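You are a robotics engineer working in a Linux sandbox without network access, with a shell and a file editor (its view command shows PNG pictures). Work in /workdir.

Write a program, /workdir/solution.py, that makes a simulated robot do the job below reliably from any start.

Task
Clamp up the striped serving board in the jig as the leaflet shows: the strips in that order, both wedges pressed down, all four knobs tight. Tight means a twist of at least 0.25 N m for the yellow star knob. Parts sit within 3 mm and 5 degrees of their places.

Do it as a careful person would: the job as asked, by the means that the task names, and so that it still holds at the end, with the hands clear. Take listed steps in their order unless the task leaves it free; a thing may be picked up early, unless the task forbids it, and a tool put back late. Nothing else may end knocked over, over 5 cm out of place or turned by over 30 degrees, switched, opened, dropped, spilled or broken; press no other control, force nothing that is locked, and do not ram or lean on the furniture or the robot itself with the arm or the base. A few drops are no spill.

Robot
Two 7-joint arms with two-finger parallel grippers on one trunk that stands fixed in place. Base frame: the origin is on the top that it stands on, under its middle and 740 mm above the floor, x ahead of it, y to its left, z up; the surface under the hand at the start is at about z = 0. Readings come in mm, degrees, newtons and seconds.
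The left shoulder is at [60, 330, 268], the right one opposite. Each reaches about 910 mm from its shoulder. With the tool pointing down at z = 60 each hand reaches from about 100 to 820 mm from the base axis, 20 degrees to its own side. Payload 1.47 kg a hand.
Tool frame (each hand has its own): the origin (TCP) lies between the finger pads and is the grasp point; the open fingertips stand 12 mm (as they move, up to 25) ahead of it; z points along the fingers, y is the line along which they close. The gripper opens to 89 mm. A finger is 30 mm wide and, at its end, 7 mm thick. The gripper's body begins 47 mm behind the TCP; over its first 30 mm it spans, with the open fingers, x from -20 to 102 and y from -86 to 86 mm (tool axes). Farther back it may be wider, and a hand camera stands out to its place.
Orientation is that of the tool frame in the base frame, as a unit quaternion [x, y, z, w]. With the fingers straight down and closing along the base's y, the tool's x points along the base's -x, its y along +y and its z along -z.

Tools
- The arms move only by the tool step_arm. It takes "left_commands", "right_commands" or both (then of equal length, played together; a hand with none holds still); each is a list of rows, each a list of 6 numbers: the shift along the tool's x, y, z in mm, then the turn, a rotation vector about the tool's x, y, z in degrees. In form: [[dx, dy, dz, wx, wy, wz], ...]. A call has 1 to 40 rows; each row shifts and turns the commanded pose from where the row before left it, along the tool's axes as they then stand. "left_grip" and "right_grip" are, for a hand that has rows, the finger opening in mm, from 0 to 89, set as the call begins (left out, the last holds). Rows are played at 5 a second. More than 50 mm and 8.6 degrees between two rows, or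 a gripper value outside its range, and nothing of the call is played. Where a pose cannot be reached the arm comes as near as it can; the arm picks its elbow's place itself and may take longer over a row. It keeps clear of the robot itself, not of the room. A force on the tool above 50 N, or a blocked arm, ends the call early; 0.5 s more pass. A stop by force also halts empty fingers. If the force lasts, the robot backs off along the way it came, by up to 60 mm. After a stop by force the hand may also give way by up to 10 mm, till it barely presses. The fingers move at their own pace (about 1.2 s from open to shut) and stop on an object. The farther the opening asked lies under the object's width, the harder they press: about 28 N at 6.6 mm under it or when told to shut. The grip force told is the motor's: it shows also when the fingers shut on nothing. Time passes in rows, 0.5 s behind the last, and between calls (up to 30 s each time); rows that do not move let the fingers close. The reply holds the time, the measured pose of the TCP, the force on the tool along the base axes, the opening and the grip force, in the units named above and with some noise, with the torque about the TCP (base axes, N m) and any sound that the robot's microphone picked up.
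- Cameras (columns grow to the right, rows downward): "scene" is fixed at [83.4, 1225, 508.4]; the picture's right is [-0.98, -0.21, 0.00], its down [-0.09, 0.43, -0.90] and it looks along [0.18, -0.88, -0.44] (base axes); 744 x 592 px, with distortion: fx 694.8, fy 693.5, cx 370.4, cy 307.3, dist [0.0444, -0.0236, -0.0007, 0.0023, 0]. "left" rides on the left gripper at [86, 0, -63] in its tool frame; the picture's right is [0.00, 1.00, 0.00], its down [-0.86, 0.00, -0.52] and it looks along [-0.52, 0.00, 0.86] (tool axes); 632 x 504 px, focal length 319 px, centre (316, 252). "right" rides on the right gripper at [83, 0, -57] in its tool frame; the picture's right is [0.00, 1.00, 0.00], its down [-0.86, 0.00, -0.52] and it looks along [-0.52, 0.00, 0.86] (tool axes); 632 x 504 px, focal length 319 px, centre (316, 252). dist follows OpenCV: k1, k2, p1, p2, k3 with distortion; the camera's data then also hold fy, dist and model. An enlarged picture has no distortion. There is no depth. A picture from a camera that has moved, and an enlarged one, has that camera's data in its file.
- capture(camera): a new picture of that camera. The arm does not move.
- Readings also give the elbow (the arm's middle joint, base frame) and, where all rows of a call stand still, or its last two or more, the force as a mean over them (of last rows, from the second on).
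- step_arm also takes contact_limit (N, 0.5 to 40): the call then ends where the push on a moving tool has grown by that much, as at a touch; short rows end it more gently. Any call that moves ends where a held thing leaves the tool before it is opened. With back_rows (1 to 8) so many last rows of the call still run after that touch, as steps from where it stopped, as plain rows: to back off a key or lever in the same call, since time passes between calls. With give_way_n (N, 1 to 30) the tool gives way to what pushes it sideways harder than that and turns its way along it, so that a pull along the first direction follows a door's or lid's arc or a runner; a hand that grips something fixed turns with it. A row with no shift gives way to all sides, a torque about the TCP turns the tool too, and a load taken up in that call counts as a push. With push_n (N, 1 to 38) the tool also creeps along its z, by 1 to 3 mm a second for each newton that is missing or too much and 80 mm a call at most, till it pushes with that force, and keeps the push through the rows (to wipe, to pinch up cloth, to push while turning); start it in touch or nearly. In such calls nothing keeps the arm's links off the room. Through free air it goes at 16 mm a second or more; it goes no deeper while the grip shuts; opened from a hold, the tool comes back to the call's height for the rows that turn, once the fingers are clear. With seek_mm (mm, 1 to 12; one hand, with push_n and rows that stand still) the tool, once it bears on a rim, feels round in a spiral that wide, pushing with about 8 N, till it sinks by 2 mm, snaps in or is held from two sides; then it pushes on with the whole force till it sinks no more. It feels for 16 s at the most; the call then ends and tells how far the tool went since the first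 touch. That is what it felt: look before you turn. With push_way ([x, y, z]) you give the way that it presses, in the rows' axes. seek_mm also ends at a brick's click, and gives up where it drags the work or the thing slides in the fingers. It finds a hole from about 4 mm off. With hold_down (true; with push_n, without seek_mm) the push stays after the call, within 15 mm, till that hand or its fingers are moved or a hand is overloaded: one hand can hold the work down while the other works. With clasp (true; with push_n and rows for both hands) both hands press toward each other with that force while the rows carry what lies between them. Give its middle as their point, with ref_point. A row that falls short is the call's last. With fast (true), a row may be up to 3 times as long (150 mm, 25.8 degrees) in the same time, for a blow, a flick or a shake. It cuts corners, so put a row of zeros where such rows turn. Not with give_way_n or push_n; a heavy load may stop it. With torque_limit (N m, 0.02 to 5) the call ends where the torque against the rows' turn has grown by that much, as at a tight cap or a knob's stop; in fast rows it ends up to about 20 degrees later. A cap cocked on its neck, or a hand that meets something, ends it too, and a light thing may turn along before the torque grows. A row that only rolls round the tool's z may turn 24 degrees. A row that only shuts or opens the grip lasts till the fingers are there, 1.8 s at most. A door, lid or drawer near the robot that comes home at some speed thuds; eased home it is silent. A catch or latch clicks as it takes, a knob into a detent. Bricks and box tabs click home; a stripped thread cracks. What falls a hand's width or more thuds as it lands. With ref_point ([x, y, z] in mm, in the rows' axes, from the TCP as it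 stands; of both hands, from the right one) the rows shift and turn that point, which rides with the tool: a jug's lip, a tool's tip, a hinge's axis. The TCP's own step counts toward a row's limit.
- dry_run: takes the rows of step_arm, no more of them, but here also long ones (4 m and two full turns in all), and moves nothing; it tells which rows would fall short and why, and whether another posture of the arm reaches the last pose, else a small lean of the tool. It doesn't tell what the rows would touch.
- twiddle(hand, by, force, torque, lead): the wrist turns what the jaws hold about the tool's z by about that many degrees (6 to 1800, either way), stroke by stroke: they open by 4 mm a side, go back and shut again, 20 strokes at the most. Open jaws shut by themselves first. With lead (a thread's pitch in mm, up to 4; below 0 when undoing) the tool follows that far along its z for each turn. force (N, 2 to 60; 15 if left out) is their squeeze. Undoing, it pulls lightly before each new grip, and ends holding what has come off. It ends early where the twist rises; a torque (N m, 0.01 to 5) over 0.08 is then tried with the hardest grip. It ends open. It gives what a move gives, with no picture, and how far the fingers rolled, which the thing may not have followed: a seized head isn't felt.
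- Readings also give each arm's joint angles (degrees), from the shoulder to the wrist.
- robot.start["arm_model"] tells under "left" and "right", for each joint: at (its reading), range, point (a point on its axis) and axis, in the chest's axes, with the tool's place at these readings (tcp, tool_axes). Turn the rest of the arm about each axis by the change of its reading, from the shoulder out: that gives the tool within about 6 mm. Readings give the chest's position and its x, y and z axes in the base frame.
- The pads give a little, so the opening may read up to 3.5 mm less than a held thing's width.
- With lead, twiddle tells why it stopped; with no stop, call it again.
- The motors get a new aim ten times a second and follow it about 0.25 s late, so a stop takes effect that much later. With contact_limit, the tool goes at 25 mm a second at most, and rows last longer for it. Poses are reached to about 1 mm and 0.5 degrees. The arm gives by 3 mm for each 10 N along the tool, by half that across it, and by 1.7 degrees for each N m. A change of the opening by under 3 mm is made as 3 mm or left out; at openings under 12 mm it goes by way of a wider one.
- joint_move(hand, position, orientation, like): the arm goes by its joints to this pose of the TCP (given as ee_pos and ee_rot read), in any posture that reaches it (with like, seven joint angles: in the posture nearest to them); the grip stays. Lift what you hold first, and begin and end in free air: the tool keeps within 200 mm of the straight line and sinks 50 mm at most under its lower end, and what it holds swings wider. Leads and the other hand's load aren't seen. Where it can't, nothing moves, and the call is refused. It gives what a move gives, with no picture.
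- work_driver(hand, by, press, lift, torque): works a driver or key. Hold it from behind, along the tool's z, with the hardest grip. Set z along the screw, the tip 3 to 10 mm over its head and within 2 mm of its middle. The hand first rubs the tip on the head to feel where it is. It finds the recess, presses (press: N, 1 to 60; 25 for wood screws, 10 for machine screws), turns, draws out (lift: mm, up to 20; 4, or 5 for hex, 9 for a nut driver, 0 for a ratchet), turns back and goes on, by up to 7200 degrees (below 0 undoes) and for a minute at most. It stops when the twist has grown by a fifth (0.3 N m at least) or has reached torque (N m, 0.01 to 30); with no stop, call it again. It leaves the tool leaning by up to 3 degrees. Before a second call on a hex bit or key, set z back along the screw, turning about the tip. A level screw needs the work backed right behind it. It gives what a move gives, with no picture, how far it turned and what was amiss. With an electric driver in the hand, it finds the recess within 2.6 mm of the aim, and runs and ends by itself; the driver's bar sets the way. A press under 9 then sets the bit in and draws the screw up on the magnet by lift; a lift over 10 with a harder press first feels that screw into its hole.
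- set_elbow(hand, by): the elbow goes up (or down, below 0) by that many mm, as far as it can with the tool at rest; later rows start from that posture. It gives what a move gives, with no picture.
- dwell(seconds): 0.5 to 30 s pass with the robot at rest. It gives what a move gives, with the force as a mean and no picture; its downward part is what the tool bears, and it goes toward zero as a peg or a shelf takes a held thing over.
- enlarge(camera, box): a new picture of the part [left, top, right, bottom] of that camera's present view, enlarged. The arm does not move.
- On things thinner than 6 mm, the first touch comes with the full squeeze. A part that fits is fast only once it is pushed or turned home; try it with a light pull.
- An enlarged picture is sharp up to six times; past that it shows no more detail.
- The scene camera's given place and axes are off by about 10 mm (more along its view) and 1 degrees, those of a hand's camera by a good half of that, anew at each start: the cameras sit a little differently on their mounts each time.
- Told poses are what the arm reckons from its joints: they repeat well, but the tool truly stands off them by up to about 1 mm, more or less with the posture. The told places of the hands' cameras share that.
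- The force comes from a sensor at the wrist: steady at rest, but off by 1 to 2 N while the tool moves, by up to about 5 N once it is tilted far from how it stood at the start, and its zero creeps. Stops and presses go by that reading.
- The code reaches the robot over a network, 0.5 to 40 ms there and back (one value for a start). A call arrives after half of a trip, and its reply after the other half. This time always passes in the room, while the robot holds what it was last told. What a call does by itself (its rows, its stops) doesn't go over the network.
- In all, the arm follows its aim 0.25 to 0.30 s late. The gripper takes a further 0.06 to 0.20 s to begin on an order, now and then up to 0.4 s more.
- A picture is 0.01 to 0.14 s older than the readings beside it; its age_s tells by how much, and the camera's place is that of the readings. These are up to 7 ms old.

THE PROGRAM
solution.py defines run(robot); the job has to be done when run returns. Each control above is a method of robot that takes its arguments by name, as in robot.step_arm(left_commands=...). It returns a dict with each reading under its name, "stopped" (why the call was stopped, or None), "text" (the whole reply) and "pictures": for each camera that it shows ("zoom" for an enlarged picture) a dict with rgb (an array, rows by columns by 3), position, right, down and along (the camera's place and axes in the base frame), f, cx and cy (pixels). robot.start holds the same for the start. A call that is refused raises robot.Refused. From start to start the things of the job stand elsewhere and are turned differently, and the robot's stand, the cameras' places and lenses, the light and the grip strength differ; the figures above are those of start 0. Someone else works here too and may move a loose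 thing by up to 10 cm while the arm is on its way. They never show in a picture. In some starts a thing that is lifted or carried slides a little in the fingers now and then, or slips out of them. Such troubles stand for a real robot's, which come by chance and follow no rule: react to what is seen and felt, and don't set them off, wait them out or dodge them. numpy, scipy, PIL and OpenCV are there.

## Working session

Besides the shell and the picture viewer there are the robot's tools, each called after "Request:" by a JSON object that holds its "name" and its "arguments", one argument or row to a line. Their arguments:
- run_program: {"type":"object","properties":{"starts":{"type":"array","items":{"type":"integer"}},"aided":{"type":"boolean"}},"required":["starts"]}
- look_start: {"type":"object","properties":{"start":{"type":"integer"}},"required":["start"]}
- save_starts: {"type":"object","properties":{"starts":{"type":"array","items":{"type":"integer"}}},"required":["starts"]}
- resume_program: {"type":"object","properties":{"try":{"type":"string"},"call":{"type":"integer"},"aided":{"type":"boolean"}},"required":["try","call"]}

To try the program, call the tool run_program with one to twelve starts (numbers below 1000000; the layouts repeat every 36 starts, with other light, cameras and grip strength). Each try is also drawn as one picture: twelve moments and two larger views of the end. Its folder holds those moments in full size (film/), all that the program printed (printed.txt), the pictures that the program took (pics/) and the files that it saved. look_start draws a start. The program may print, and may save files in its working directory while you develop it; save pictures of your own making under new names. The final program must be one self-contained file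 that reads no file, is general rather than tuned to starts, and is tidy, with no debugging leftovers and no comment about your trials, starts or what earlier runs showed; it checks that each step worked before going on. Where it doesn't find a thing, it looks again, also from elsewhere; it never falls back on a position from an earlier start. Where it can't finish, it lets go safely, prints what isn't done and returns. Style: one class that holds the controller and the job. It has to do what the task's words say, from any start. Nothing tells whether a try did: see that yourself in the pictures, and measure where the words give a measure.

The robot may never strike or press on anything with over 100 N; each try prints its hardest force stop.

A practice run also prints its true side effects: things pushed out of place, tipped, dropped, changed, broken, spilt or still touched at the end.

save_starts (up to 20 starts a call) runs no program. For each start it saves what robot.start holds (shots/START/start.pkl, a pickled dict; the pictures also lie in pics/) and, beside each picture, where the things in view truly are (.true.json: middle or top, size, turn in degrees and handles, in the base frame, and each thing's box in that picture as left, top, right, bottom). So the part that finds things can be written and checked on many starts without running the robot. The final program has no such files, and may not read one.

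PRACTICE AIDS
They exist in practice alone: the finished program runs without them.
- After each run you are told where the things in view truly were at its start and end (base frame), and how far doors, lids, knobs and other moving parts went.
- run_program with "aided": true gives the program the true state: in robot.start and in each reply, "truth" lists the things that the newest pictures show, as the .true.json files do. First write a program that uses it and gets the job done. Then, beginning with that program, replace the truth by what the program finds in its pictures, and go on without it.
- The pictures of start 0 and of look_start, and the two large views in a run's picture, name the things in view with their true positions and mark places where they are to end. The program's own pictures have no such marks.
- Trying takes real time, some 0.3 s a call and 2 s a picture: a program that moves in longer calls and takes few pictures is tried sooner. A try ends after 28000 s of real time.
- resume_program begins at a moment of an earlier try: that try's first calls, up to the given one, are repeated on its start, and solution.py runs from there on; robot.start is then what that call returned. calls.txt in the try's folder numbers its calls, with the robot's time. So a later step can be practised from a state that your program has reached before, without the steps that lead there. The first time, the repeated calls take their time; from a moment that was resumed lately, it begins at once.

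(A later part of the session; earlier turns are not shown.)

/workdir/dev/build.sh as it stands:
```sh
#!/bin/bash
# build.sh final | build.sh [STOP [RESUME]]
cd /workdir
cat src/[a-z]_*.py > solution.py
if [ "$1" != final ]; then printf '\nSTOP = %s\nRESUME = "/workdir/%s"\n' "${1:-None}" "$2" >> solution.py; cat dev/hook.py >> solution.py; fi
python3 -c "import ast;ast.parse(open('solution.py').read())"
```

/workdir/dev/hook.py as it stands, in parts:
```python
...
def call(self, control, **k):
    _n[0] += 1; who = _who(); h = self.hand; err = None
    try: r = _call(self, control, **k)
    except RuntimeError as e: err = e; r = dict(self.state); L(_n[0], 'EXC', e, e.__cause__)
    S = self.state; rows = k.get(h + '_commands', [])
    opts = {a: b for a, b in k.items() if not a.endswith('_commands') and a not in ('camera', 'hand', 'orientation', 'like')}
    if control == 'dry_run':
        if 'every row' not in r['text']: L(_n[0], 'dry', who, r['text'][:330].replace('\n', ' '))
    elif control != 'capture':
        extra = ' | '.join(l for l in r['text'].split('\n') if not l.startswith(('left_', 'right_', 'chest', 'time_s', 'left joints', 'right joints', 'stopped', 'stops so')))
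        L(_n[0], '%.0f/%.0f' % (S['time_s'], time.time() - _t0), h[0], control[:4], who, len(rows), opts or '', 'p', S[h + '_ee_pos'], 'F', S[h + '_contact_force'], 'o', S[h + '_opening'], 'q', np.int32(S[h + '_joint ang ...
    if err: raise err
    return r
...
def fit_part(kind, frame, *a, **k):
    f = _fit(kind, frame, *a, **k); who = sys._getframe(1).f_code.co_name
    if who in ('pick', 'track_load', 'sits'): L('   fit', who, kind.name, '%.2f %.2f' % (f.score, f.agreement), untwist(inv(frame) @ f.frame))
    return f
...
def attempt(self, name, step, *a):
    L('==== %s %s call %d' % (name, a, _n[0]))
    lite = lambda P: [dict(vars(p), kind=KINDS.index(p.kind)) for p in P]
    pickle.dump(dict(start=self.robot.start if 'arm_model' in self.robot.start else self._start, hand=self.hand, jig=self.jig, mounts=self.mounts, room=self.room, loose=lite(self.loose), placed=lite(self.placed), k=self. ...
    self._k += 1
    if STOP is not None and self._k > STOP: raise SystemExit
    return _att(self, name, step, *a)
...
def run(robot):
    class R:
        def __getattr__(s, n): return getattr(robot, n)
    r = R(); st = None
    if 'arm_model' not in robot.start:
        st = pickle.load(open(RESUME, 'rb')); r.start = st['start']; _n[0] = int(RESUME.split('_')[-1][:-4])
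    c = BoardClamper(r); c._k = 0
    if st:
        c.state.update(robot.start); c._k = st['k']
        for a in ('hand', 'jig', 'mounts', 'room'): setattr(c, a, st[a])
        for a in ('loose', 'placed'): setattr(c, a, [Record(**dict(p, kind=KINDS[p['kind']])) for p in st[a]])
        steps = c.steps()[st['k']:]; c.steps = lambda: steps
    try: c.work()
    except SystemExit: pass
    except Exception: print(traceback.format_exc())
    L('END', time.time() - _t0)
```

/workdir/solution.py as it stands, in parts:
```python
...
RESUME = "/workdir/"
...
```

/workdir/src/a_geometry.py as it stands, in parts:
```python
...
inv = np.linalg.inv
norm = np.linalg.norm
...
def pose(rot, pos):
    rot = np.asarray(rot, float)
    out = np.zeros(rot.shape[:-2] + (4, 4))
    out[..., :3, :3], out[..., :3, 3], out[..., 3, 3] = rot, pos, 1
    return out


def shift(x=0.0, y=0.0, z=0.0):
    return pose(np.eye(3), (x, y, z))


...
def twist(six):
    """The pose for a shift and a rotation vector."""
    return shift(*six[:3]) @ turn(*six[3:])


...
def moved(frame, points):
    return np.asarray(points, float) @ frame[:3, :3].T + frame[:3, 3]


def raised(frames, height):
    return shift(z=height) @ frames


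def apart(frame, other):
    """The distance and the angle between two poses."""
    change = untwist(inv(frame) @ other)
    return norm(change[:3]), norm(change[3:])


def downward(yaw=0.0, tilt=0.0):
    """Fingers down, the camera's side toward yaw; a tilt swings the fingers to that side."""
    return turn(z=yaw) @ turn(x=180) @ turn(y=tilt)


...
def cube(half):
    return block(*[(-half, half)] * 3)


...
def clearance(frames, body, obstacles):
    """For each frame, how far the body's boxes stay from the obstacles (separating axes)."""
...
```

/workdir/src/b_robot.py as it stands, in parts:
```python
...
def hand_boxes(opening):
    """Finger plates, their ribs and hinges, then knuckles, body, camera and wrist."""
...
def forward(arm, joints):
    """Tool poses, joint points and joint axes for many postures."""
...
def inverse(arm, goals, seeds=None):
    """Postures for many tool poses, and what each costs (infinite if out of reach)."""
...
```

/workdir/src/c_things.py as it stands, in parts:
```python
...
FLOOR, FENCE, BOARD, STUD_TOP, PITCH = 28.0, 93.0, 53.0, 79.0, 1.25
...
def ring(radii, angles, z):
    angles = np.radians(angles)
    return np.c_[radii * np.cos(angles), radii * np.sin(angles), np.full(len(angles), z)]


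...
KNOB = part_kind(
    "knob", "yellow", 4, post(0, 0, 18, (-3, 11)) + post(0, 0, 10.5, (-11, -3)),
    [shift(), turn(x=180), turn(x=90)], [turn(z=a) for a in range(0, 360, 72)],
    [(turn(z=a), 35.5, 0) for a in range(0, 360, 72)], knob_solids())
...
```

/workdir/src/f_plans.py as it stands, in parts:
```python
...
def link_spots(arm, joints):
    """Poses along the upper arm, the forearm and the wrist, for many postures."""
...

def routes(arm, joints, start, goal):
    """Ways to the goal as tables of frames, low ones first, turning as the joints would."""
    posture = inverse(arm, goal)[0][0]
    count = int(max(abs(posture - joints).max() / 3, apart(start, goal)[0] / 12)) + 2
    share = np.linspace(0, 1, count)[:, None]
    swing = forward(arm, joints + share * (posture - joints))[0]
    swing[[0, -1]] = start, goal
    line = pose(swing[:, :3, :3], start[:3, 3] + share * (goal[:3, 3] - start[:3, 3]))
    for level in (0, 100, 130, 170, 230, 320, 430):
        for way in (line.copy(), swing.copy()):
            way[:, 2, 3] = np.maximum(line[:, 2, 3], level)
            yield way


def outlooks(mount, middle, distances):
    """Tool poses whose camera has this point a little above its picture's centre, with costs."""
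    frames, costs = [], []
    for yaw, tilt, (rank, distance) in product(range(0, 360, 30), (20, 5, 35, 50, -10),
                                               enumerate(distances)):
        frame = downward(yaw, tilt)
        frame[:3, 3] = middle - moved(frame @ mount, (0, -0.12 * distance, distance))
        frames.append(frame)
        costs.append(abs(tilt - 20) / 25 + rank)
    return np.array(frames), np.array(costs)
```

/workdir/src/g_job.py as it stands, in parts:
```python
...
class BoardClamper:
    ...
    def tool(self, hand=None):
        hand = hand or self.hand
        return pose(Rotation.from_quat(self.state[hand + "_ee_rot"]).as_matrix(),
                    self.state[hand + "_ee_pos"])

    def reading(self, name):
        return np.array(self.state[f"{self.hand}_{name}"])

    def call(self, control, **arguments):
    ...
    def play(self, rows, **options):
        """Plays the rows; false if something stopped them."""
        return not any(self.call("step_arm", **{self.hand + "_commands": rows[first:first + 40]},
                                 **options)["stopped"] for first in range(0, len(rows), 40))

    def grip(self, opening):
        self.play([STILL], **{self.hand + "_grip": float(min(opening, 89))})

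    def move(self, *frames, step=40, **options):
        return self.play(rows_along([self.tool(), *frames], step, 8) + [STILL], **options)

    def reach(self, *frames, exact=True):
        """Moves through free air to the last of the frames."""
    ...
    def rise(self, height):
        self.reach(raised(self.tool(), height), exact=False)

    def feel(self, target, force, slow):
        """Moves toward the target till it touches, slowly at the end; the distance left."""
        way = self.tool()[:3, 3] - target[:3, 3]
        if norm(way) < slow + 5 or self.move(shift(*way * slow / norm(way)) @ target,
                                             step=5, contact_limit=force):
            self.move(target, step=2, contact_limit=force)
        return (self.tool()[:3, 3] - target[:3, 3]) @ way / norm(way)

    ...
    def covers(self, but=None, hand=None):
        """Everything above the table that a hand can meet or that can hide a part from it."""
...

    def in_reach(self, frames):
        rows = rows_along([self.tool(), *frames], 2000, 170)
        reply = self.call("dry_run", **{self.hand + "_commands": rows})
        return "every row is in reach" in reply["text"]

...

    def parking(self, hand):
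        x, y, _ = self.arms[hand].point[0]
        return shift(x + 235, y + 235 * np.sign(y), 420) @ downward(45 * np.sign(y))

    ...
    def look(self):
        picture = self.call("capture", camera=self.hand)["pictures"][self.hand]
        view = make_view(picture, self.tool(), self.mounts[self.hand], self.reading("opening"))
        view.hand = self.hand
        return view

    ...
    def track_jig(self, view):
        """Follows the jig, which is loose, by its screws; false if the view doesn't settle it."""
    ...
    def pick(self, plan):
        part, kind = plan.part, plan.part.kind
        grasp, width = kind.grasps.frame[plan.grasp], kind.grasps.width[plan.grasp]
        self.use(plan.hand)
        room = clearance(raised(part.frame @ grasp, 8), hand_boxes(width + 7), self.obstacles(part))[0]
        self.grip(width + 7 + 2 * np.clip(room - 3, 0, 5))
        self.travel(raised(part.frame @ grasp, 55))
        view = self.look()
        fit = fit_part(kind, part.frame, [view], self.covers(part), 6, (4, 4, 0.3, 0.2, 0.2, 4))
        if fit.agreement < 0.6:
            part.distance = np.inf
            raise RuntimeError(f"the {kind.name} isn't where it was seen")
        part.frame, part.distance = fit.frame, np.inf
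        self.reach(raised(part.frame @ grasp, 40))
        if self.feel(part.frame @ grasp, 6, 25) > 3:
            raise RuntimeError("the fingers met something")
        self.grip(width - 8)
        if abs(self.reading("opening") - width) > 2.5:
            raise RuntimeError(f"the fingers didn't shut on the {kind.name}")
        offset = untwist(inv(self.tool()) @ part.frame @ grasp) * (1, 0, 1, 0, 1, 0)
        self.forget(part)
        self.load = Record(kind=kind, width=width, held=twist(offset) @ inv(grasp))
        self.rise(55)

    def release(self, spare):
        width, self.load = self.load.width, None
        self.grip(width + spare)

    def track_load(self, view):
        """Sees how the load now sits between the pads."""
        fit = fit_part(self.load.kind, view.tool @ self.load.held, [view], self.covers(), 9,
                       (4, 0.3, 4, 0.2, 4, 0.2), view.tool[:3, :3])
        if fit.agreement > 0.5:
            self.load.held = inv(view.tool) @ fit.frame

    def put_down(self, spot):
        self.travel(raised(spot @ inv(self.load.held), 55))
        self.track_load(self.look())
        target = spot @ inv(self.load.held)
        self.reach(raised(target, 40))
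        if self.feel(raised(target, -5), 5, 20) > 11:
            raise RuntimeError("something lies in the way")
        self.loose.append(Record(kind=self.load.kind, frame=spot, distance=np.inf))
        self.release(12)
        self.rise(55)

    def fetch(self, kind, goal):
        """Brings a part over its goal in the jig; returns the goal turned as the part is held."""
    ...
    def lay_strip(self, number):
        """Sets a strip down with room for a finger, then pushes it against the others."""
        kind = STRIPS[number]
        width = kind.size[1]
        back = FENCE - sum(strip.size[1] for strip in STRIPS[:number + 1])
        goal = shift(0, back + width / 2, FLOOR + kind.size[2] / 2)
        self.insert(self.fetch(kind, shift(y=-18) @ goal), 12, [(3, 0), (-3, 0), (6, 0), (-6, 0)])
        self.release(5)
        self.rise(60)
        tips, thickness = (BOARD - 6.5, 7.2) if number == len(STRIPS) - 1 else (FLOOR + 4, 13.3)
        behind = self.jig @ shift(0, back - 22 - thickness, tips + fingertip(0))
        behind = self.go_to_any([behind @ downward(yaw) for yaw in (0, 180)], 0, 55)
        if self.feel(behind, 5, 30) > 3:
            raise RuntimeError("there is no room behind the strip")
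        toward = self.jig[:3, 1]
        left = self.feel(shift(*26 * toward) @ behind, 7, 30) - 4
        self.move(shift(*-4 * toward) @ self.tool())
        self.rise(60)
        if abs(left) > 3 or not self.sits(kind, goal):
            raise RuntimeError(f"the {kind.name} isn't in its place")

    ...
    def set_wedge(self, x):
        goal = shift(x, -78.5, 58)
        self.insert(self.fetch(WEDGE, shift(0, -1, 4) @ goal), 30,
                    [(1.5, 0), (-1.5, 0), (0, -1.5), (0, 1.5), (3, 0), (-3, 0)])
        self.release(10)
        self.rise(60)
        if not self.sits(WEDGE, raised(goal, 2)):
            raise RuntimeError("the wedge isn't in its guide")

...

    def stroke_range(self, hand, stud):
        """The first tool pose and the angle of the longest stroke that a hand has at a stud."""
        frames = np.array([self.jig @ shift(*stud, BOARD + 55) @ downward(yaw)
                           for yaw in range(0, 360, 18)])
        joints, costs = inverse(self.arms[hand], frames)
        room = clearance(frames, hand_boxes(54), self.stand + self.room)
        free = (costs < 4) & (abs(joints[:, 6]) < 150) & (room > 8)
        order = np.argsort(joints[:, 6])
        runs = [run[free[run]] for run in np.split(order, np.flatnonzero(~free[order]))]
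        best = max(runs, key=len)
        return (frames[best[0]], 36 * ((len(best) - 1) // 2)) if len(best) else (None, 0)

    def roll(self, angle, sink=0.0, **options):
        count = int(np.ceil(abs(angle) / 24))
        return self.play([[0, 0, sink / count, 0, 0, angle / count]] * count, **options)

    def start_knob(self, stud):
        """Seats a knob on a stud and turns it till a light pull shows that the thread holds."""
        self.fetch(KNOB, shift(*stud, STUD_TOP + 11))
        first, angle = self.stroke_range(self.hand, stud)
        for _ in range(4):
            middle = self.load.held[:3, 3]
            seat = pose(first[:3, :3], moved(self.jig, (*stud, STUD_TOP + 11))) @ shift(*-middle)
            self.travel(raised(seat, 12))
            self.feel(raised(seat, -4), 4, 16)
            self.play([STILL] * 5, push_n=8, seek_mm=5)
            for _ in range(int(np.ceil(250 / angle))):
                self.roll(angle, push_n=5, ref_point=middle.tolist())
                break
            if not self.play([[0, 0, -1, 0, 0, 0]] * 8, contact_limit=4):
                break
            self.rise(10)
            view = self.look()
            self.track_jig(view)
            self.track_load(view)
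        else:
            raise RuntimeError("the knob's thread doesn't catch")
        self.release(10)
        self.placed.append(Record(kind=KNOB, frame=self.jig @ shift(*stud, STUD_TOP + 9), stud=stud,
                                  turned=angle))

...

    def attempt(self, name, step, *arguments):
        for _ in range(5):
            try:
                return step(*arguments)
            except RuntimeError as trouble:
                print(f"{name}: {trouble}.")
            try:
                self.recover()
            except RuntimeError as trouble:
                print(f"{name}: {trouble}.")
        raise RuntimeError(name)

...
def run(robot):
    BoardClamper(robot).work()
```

View /tmp/a.jpg

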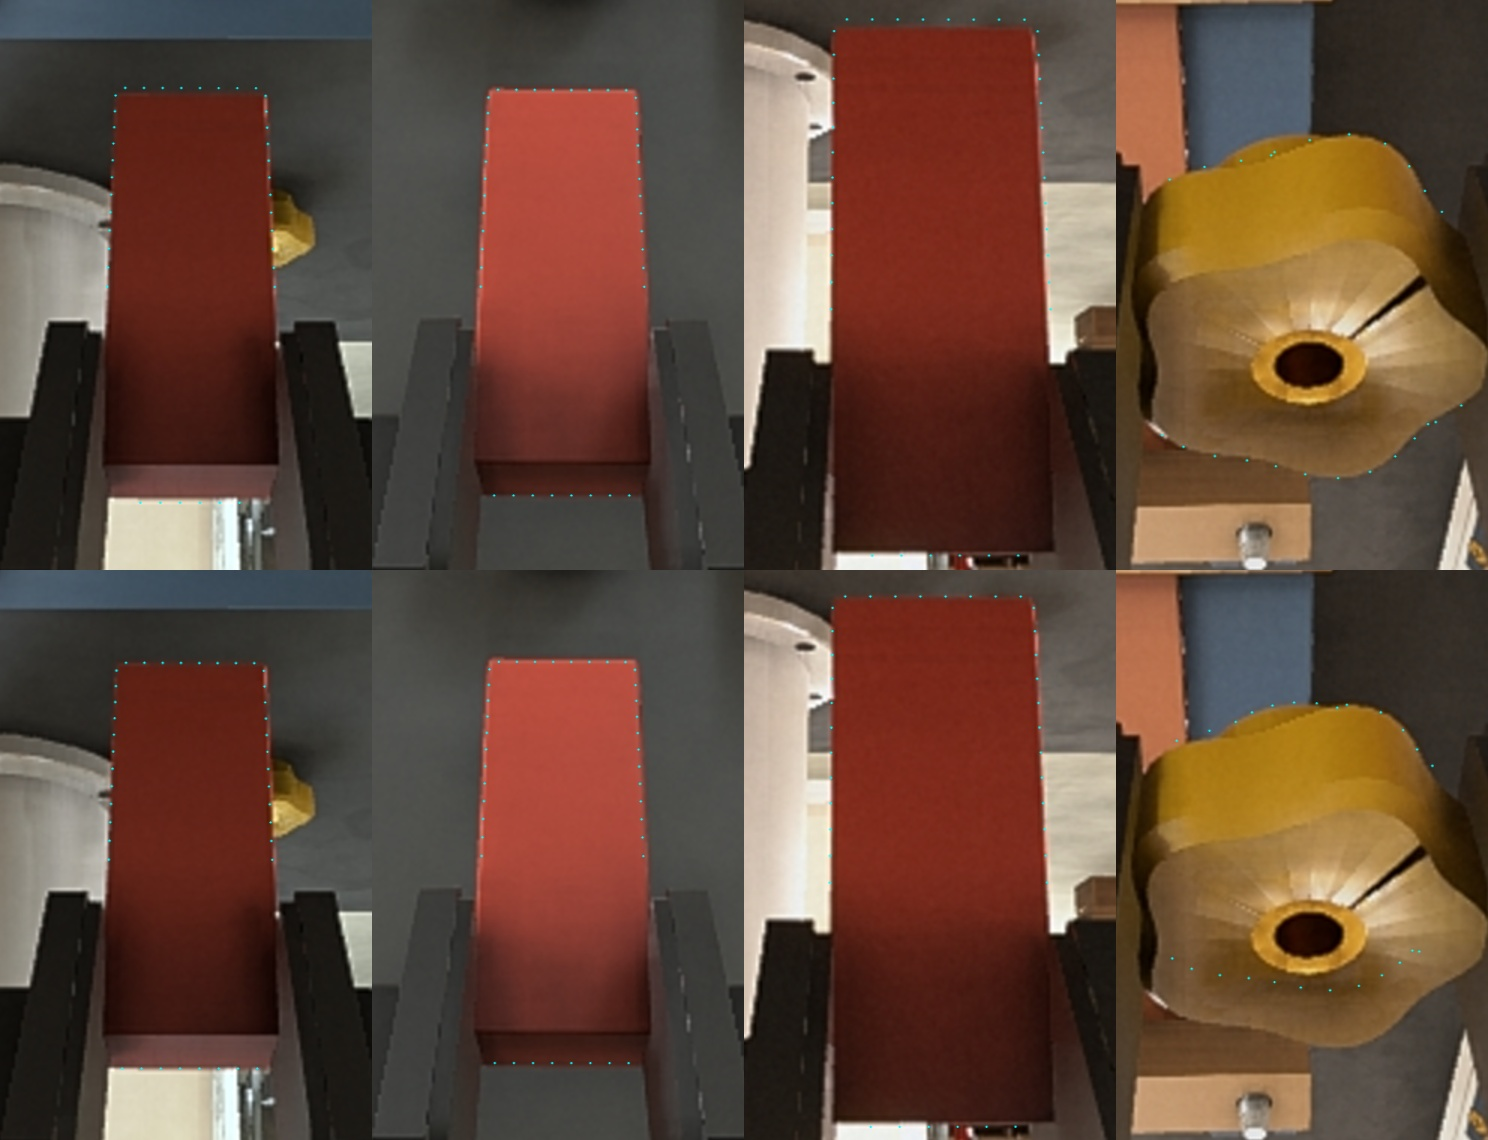

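```bash
cd /workdir; pkill -f t_plan.py; cat /tmp/plan.txt | tail -n +14 | cut -c1-220; python3 - <<'E'
s=open('src/f_plans.py').read()
a=s.index('def routes('); b=s.index('def outlooks(')
s=s[:a]+'''def sweep(first, last):
    """The postures on the joints' straight way, a few degrees apart."""
    return np.linspace(first, last, int(abs(last - first).max() / 3) + 2)


def lifts(arm, frame, joints, body, obstacles):
    """The poses straight above a frame that the hand gets to freely, with their postures."""
    heights = np.arange(0, max(440 - frame[2, 3], 1), 15)
    frames = np.array([raised(frame, height) for height in heights])
    postures, costs = inverse(arm, frames, joints)
    postures[0], costs[0] = joints, 0
    room = clearance(frames, body, obstacles)
    free = np.logical_and.accumulate((room > min(room[0] - 1, 2)) & np.isfinite(costs))
    steps = {k for k in (0, 2, 4, 7, 11, 16, 22, free.sum() - 1) if k < free.sum()}
    return [Record(frame=frames[k], joints=postures[k], height=heights[k], room=room[k])
            for k in sorted(steps)]


'''+s[b:]
open('src/f_plans.py','w').write(s)

s=open('src/g_job.py').read()
a=s.index('    def in_reach('); b=s.index('    def parking(')
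s=s[:a]+'''    def route(self, goal):
        """The lowest pair of poses over the hand and the goal with a clear way of the joints between."""
        arm, body, obstacles = self.arms[self.hand], self.body(), self.obstacles()
        ends = product(lifts(arm, self.tool(), self.reading("joint angles"), body, obstacles),
                       lifts(arm, goal, inverse(arm, goal)[0][0], body, obstacles))
        ends = sorted(ends, key=lambda pair: pair[0].height + pair[1].height)
        for margin in (20, 8):
            for first, last in ends:
                if min(first.room, last.room) > margin:
                    postures = sweep(first.joints, last.joints)
                    if (clearance(forward(arm, postures)[0], body, obstacles).min() > margin
                            and clearance(link_spots(arm, postures)[:, 4:], [cube(36)], obstacles).min() > 0):
                        return first, last
        return None

    def travel(self, goal, detour=True):
        """Goes up, across by the joints, and down; by way of the open middle if need be."""
        self.aim = goal
        distance, angle = apart(self.tool(), goal)
        if norm((goal - self.tool())[:2, 3]) > 10 or angle > 10:
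            ends = self.route(goal)
            if not ends and not detour:
                raise RuntimeError("there is no way there")
            if not ends:
                side = np.sign(self.arms[self.hand].point[0][1])
                self.travel(shift(350, 80 * side, 330) @ downward(180), False)
                return self.travel(goal, False)
            if ends[0].height:
                self.reach(ends[0].frame, exact=False)
            self.swing(ends[1])
        if max(apart(self.tool(), goal)) > 1.5:
            self.reach(goal)

    def swing(self, end):
        """Goes by the joints, in hops short enough to keep to the way that was checked."""
        joints = self.reading("joint angles")
        postures = np.linspace(joints, end.joints, int(abs(end.joints - joints)[:6].max() / 50) + 2)[1:]
        frames = [*forward(self.arms[self.hand], postures)[0][:-1], end.frame]
        for frame, posture in zip(frames, postures):
            if self.call("joint_move", hand=self.hand, position=frame[:3, 3].tolist(),
                         orientation=Rotation.from_matrix(frame[:3, :3]).as_quat().tolist(),
                         like=posture.tolist())["stopped"]:
                raise RuntimeError("the arm met something")

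'''+s[b:]

s=s.replace('''        self.load = Record(kind=kind, width=width, held=twist(offset) @ inv(grasp))
        self.rise(55)
''','''        self.load = Record(kind=kind, width=width, held=twist(offset) @ inv(grasp))
        self.load.seen = self.see_load(self.look(), self.load.held)
        self.rise(55)
''')
a=s.index('    def track_load('); b=s.index('    def put_down(')
s=s[:a]+'''    def see_load(self, view, held):
        """Where the view shows the load in the tool's frame; None if it shows it badly."""
        fit = fit_part(self.load.kind, view.tool @ held, [view], self.covers(), 6,
                       (4, 0.3, 4, 0.2, 4, 0.2), view.tool[:3, :3])
        return inv(view.tool) @ fit.frame if fit.agreement > 0.75 else None

    def track_load(self, view):
        """Follows a slide between the pads, against how the load looked when it was gripped."""
        load = self.load
        seen = None if load.seen is None else self.see_load(view, load.seen)
        if seen is not None and abs(moved(seen - load.seen, load.kind.points)).max() > 1.2:
            load.held, load.seen = seen @ inv(load.seen) @ load.held, seen

'''+s[b:]
s=s.replace('''        self.move(shift(*-4 * toward) @ self.tool())
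        self.rise(60)''','''        self.reach(shift(*-5 * toward) @ self.tool())
        self.rise(60)''')
s=s.replace("[(1.5, 0), (-1.5, 0), (0, -1.5), (0, 1.5), (3, 0), (-3, 0)])","[(0, -2), (0, 2), (1.5, 0), (-1.5, 0), (0, -4), (0, 4), (3, 0), (-3, 0)])")

a=s.index('    def stroke_range('); b=s.index('    def attempt(')
new='''    def stroke_range(self, hand, stud):
        """The first tool pose and the angle of the longest stroke that a hand has at a stud."""
        arm = self.arms[hand]
        frames = np.array([self.jig @ shift(*stud, BOARD + 48) @ downward(yaw)
                           for yaw in range(0, 360, 18)])
        joints, costs = inverse(arm, frames)
        room = clearance(frames, hand_boxes(54), self.stand + self.room)
        free = (costs < 4) & (abs(joints[:, 6]) < 160) & (room > 8)
        order = np.argsort(joints[:, 6] * (arm.axis[6] @ arm.tool[:3, 2]))
        best = max((run[free[run]] for run in np.split(order, np.flatnonzero(~free[order]))), key=len)
        return (frames[best[0]], 36 * ((len(best) - 1) // 2)) if len(best) else (None, 0)

    def roll(self, angle, sink=0.0, **options):
        count = int(abs(angle) / 24.01) + 1
        return self.play([[0, 0, sink / count, 0, 0, angle / count]] * count, **options)

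    def start_knob(self, stud):
        """Seats a knob on a stud and turns it till a light pull shows that the thread holds."""
        self.fetch(KNOB, shift(*stud, STUD_TOP + 11))
        for x, y, _ in [(0, 0, 0), *ring(2.5, (0, 180, 90, 270), 0)]:
            first, angle = self.stroke_range(self.hand, stud)
            middle = self.load.held[:3, 3]
            seat = pose(first[:3, :3], moved(self.jig, (stud[0] + x, stud[1] + y, STUD_TOP + 11)))
            seat = seat @ shift(*-middle)
            self.travel(raised(seat, 12))
            self.feel(raised(seat, -5), 4, 17)
            self.roll(angle, push_n=5, ref_point=middle.tolist())
            if not self.play([[0, 0, -1, 0, 0, 0]] * 8, contact_limit=4):
                break
            self.rise(40)
            view = self.look()
            self.track_jig(view)
            self.track_load(view)
        else:
            raise RuntimeError("the knob's thread doesn't catch")
        frame = shift(*moved(self.tool(), middle)[:2], STUD_TOP + 9)
        self.placed.append(Record(kind=KNOB, frame=frame, stud=stud, turned=angle))
        self.release(10)
        h = self.hand
        self.roll(-angle); self.grip(26); self.roll(angle, give_way_n=3, torque_limit=0.13); self.grip(46)
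        self.roll(-angle); self.play([[2, 0, 0, 0, 0, 0]]); self.grip(26); self.roll(angle, give_way_n=3, torque_limit=0.13); self.grip(46)
        self.roll(-angle); self.play([[0, 2, 0, 0, 0, 0]]); self.grip(26); self.roll(angle, push_n=3, torque_limit=0.13); self.grip(46)
        self.roll(-angle / 2)
        self.play([[2, 0, 0, 0, 0, 0]])
        for by in (144, 144, 360):
            self.call("twiddle", hand=h, by=by, torque=0.1, lead=PITCH)
        self.roll(-angle / 2)
        for k in range(5):
            self.grip(26); f = self.roll(144, give_way_n=3, torque_limit=0.13); self.grip(46); self.roll(-144)
        raise SystemExit

    def run_down(self, *a): pass
    def tighten(self, *a): pass

'''
s=s[:a]+new+s[b:]
open('src/g_job.py','w').write(s)
s=open('dev/hook.py').read()
s=s.replace("if who in ('pick', 'track_load', 'sits')","if who in ('pick', 'see_load', 'sits')")
s=s.replace("'F', S[h + '_contact_force'],","'F', S[h + '_contact_force'], 'T%.2f' % S[h + '_torque'][2],")
open('dev/hook.py','w').write(s)
E
dev/build.sh None runs/016_start0/state_550.pkl; sed -n '549,552p' runs/016_start0/calls.txt | cut -c1-150
```

```text
13 l1 l1 l1 l2/15 r1 r1 r1/15 r0 l5/52 r6/52 r1 r1 r0 r0 r0 - 19s
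14 l1 l1 l1 l1 l1 l1 r1 r0 l5/52 rRELAY7/7 r1 r1 r0 r0 lRELAY5/30 - 24s
15 r1 r1 r1 r1 l1 r1 r1 r0 r4/37 lRELAY8/8 r1 r1 l1 l1 rRELAY5/15 - 22s
16 l1 l1 l1 l1 l1 r1 l1 l0 r2 r7/52 r1 r1 r0 r0 rRELAY3/15 - 22s
17 l1 l1 l1 l1 l1 l1 l1 l0 l4/37 lRELAY7/7 r1 r1 r0 r1 rRELAY4/15 - 24s
18 l1 l1 l1 r1 l1 l2 r1 r0 rRELAY8/8 lRELAY8/7 r1 r2/15 r0 l0 lRELAY4/15 - 30s
19 l1 l1 l1 l1/15 l1 l1 l1 r0 r4/37 rRELAY8/8 r1 r1 r0 r0 rRELAY3/15 - 25s
20 l1 l1 l1 l1 l1 l1 l1 l0 l4/37 rRELAY9/8 r1 l1 rRELAY3/15 lRELAY4/15 lRELAY5/30 - 35s
21 l1 l1 l1 l1 l1 l2/15 l1 l0 l5/37 rRELAY9/8 l1 l1 l1 rRELAY3 - - 20s
22 l1 l1 l1 l1/15 l1 l1 l1 r0 rRELAY7/7 lRELAY7/8 r1 r1 r0 l0 r2 - 23s
23 l1 l1 l1 l1 l1 l1 l1 l0 l5/37 rRELAY7/8 r1 r1 r0 r0 l0 - 22s
24 l1 l1 l1 l1 l1 l1 r1 r0 r2/30 r5/37 r1 r1 r0 l0 r1 - 20s
25 l1 l1 l1 l1 l1 l1 l1 l0 r4/37 r5/37 r1 r1 r0 r0 lRELAY4/15 - 19s
26 l1 l1 l1 l1 l2 l1 l1 l0 l5/37 rRELAY9/23 r1 r1 r0 l1 l1 - 23s
27 l1 l1 l1 l1 l1 l1 l1 l0 r5/37 r5/37 r1 l1 l1 rRELAY4/15 lRELAY6/30 - 29s
28 r1 r1 r1 l1 l1/15 l1 r2 r0 r4/37 lRELAY8/8 r1 r1 r0 r0 r0 - 20s
29 l1/15 l1 l1 l1 l1 l1 l1 r0 r4/37 r5/37 r1 r1 r0 r0 l1 - 19s
30 l1 l1 l1 l1 l1 r1 r1 r0 l4/37 lRELAY8/8 r1 r1 r0 r0 rRELAY4/15 - 23s
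31 l1 l1 l1 l1 l1 l1 r1 r0 r4/37 l5/37 r1 r1 r0 r1 r1 - 18s
32 r1 r1 r1 l1/15 l1 r2 r1/15 r0 r5/37 lRELAY9/7 r1 r1 r0 l0 l0 - 18s
33 l1 r1 l1 l1 l1 r1 r2 r0 r5/37 lRELAY7/8 - - l0 l0 r2 lRELAY5/30 23s
34 l1 l1 l1 l1 l1 l1 l1 l0 l4/37 rRELAY8/8 l1 l1 rRELAY3/15 lRELAY5/15 lRELAY5/30 - 35s
35 l1 l1 l1 l1 l1 l1 l1 r1 r4/37 lRELAY8/7 r1 r1 r0 r0 l1 - 21s
549 1033.7 s step_arm
550 1033.7 s capture
551 1037.9 s dry_run
552 1046.4 s step_arm
```

Request:
{"name": "resume_program", "arguments": {
  "try": "016_start0",
  "call": 550
}}

```text
start 0: the program crashed; ended at 1034 s after 0 calls; force stops 0; side effects: none; picture: runs/017_start0/film.png
truly, at the start (base frame, mm): clamping jig middle [387.0, 200.0, 40.0], turned -90.0 degrees; cherry strip middle [368.0, 503.0, 13.0], turned 4.0 degrees; narrow maple strip middle [416.0, 10.0, 13.0], turned -1.0 degrees; walnut strip middle [483.0, 406.0, 13.0], turned 0.0 degrees; wide maple strip middle [432.0, 579.0, 13.0], turned -9.0 degrees; walnut strip middle [274.0, 700.0, 13.0], turned -20.0 degrees; narrow maple strip middle [357.0, 449.0, 13.0], turned 0.0 degrees; cherry strip middle [412.0, -58.0, 13.0], turned -2.0 degrees; pressure bar middle [389.0, -115.0, 22.0], turned 5.0 degrees; wedge middle [163.0, 21.0, 7.0], turned 20.0 degrees; oak clamping bar middle [347.0, -175.0, 9.0], turned 89.0 degrees; wedge middle [104.0, -1.0, 7.0], turned -24.0 degrees; oak clamping bar middle [449.0, -289.0, 9.0], turned -112.0 degrees; yellow star knob middle [140.0, 117.0, 11.0], turned 166.0 degrees; yellow star knob middle [212.0, 339.0, 11.0], turned -106.0 degrees; yellow star knob middle [215.0, -39.0, 11.0], turned 39.0 degrees
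truly, at the end (base frame, mm): clamping jig middle [387.0, 200.0, 40.0], turned -90.0 degrees; cherry strip middle [352.0, 200.0, 41.0], turned 90.0 degrees; narrow maple strip middle [449.0, 201.0, 41.0], turned -90.0 degrees; walnut strip middle [387.0, 200.0, 41.0], turned 90.0 degrees; wide maple strip middle [410.0, 201.0, 41.0], turned 90.0 degrees; walnut strip middle [433.0, 199.0, 41.0], turned -90.0 degrees; narrow maple strip middle [371.0, 200.0, 41.0], turned 90.0 degrees; cherry strip middle [468.0, 199.0, 41.0], turned -90.0 degrees; pressure bar middle [330.0, 199.0, 50.0], turned 90.0 degrees; wedge middle [309.0, 250.0, 58.0], turned -90.0 degrees; oak clamping bar middle [388.0, 296.0, 62.0], turned -90.0 degrees; wedge middle [309.0, 150.0, 58.0], turned -90.0 degrees; oak clamping bar middle [387.0, 104.0, 62.0], turned 90.0 degrees; yellow star knob middle [140.0, 117.0, 11.0], turned 166.0 degrees; yellow star knob middle [212.0, 339.0, 11.0], turned -106.0 degrees; yellow star knob middle [215.0, -39.0, 11.0], turned 39.0 degrees
Traceback (most recent call last):
  File "solution.py", line 1504, in run
    c = BoardClamper(r); c._k = 0
  File "solution.py", line 744, in __init__
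    model, picture = self.state["arm_model"][hand], self.state["pictures"][hand]
                                                    ~~~~~~~~~~~~~~~~~~~~~~^^^^^^
KeyError: 'left'
```

```bash
cd /workdir; python3 - <<'E'
s=open('dev/hook.py').read()
s=s.replace("if 'arm_model' not in robot.start:","if RESUME.endswith('.pkl'):")
s=s.replace("start=self.robot.start if 'arm_model' in self.robot.start else self._start","start=self.robot.start")
open('dev/hook.py','w').write(s)
E
dev/build.sh None runs/016_start0/state_550.pkl
```

```text
(no output)
```

Request:
{"name": "resume_program", "arguments": {
  "try": "016_start0",
  "call": 550
}}

```text
start 0: the program ran to its end; ended at 1273 s after 100 calls; force stops 0; side effects: none; picture: runs/018_start0/film.png
truly, at the start (base frame, mm): clamping jig middle [387.0, 200.0, 40.0], turned -90.0 degrees; cherry strip middle [368.0, 503.0, 13.0], turned 4.0 degrees; narrow maple strip middle [416.0, 10.0, 13.0], turned -1.0 degrees; walnut strip middle [483.0, 406.0, 13.0], turned 0.0 degrees; wide maple strip middle [432.0, 579.0, 13.0], turned -9.0 degrees; walnut strip middle [274.0, 700.0, 13.0], turned -20.0 degrees; narrow maple strip middle [357.0, 449.0, 13.0], turned 0.0 degrees; cherry strip middle [412.0, -58.0, 13.0], turned -2.0 degrees; pressure bar middle [389.0, -115.0, 22.0], turned 5.0 degrees; wedge middle [163.0, 21.0, 7.0], turned 20.0 degrees; oak clamping bar middle [347.0, -175.0, 9.0], turned 89.0 degrees; wedge middle [104.0, -1.0, 7.0], turned -24.0 degrees; oak clamping bar middle [449.0, -289.0, 9.0], turned -112.0 degrees; yellow star knob middle [140.0, 117.0, 11.0], turned 166.0 degrees; yellow star knob middle [212.0, 339.0, 11.0], turned -106.0 degrees; yellow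 star knob middle [215.0, -39.0, 11.0], turned 39.0 degrees
truly, at the end (base frame, mm): clamping jig middle [387.0, 199.0, 40.0], turned -90.0 degrees; cherry strip middle [352.0, 200.0, 41.0], turned 90.0 degrees; narrow maple strip middle [449.0, 201.0, 41.0], turned -90.0 degrees; walnut strip middle [387.0, 200.0, 41.0], turned 90.0 degrees; wide maple strip middle [410.0, 200.0, 41.0], turned 90.0 degrees; walnut strip middle [433.0, 199.0, 41.0], turned -90.0 degrees; narrow maple strip middle [371.0, 199.0, 41.0], turned 90.0 degrees; cherry strip middle [468.0, 198.0, 41.0], turned -90.0 degrees; pressure bar middle [330.0, 198.0, 50.0], turned 90.0 degrees; wedge middle [309.0, 249.0, 59.0], turned -90.0 degrees; oak clamping bar middle [387.0, 296.0, 63.0], turned -89.0 degrees; wedge middle [309.0, 149.0, 58.0], turned -90.0 degrees; oak clamping bar middle [388.0, 103.0, 62.0], turned 91.0 degrees; yellow star knob middle [278.0, 296.0, 80.0], turned 10.0 degrees; yellow star knob middle [212.0, 339.0, 11.0], turned -106.0 degrees; yellow star knob middle [87.0, 217.0, 11.0], turned -177.0 degrees
Starting a knob: joint_move was refused.
```

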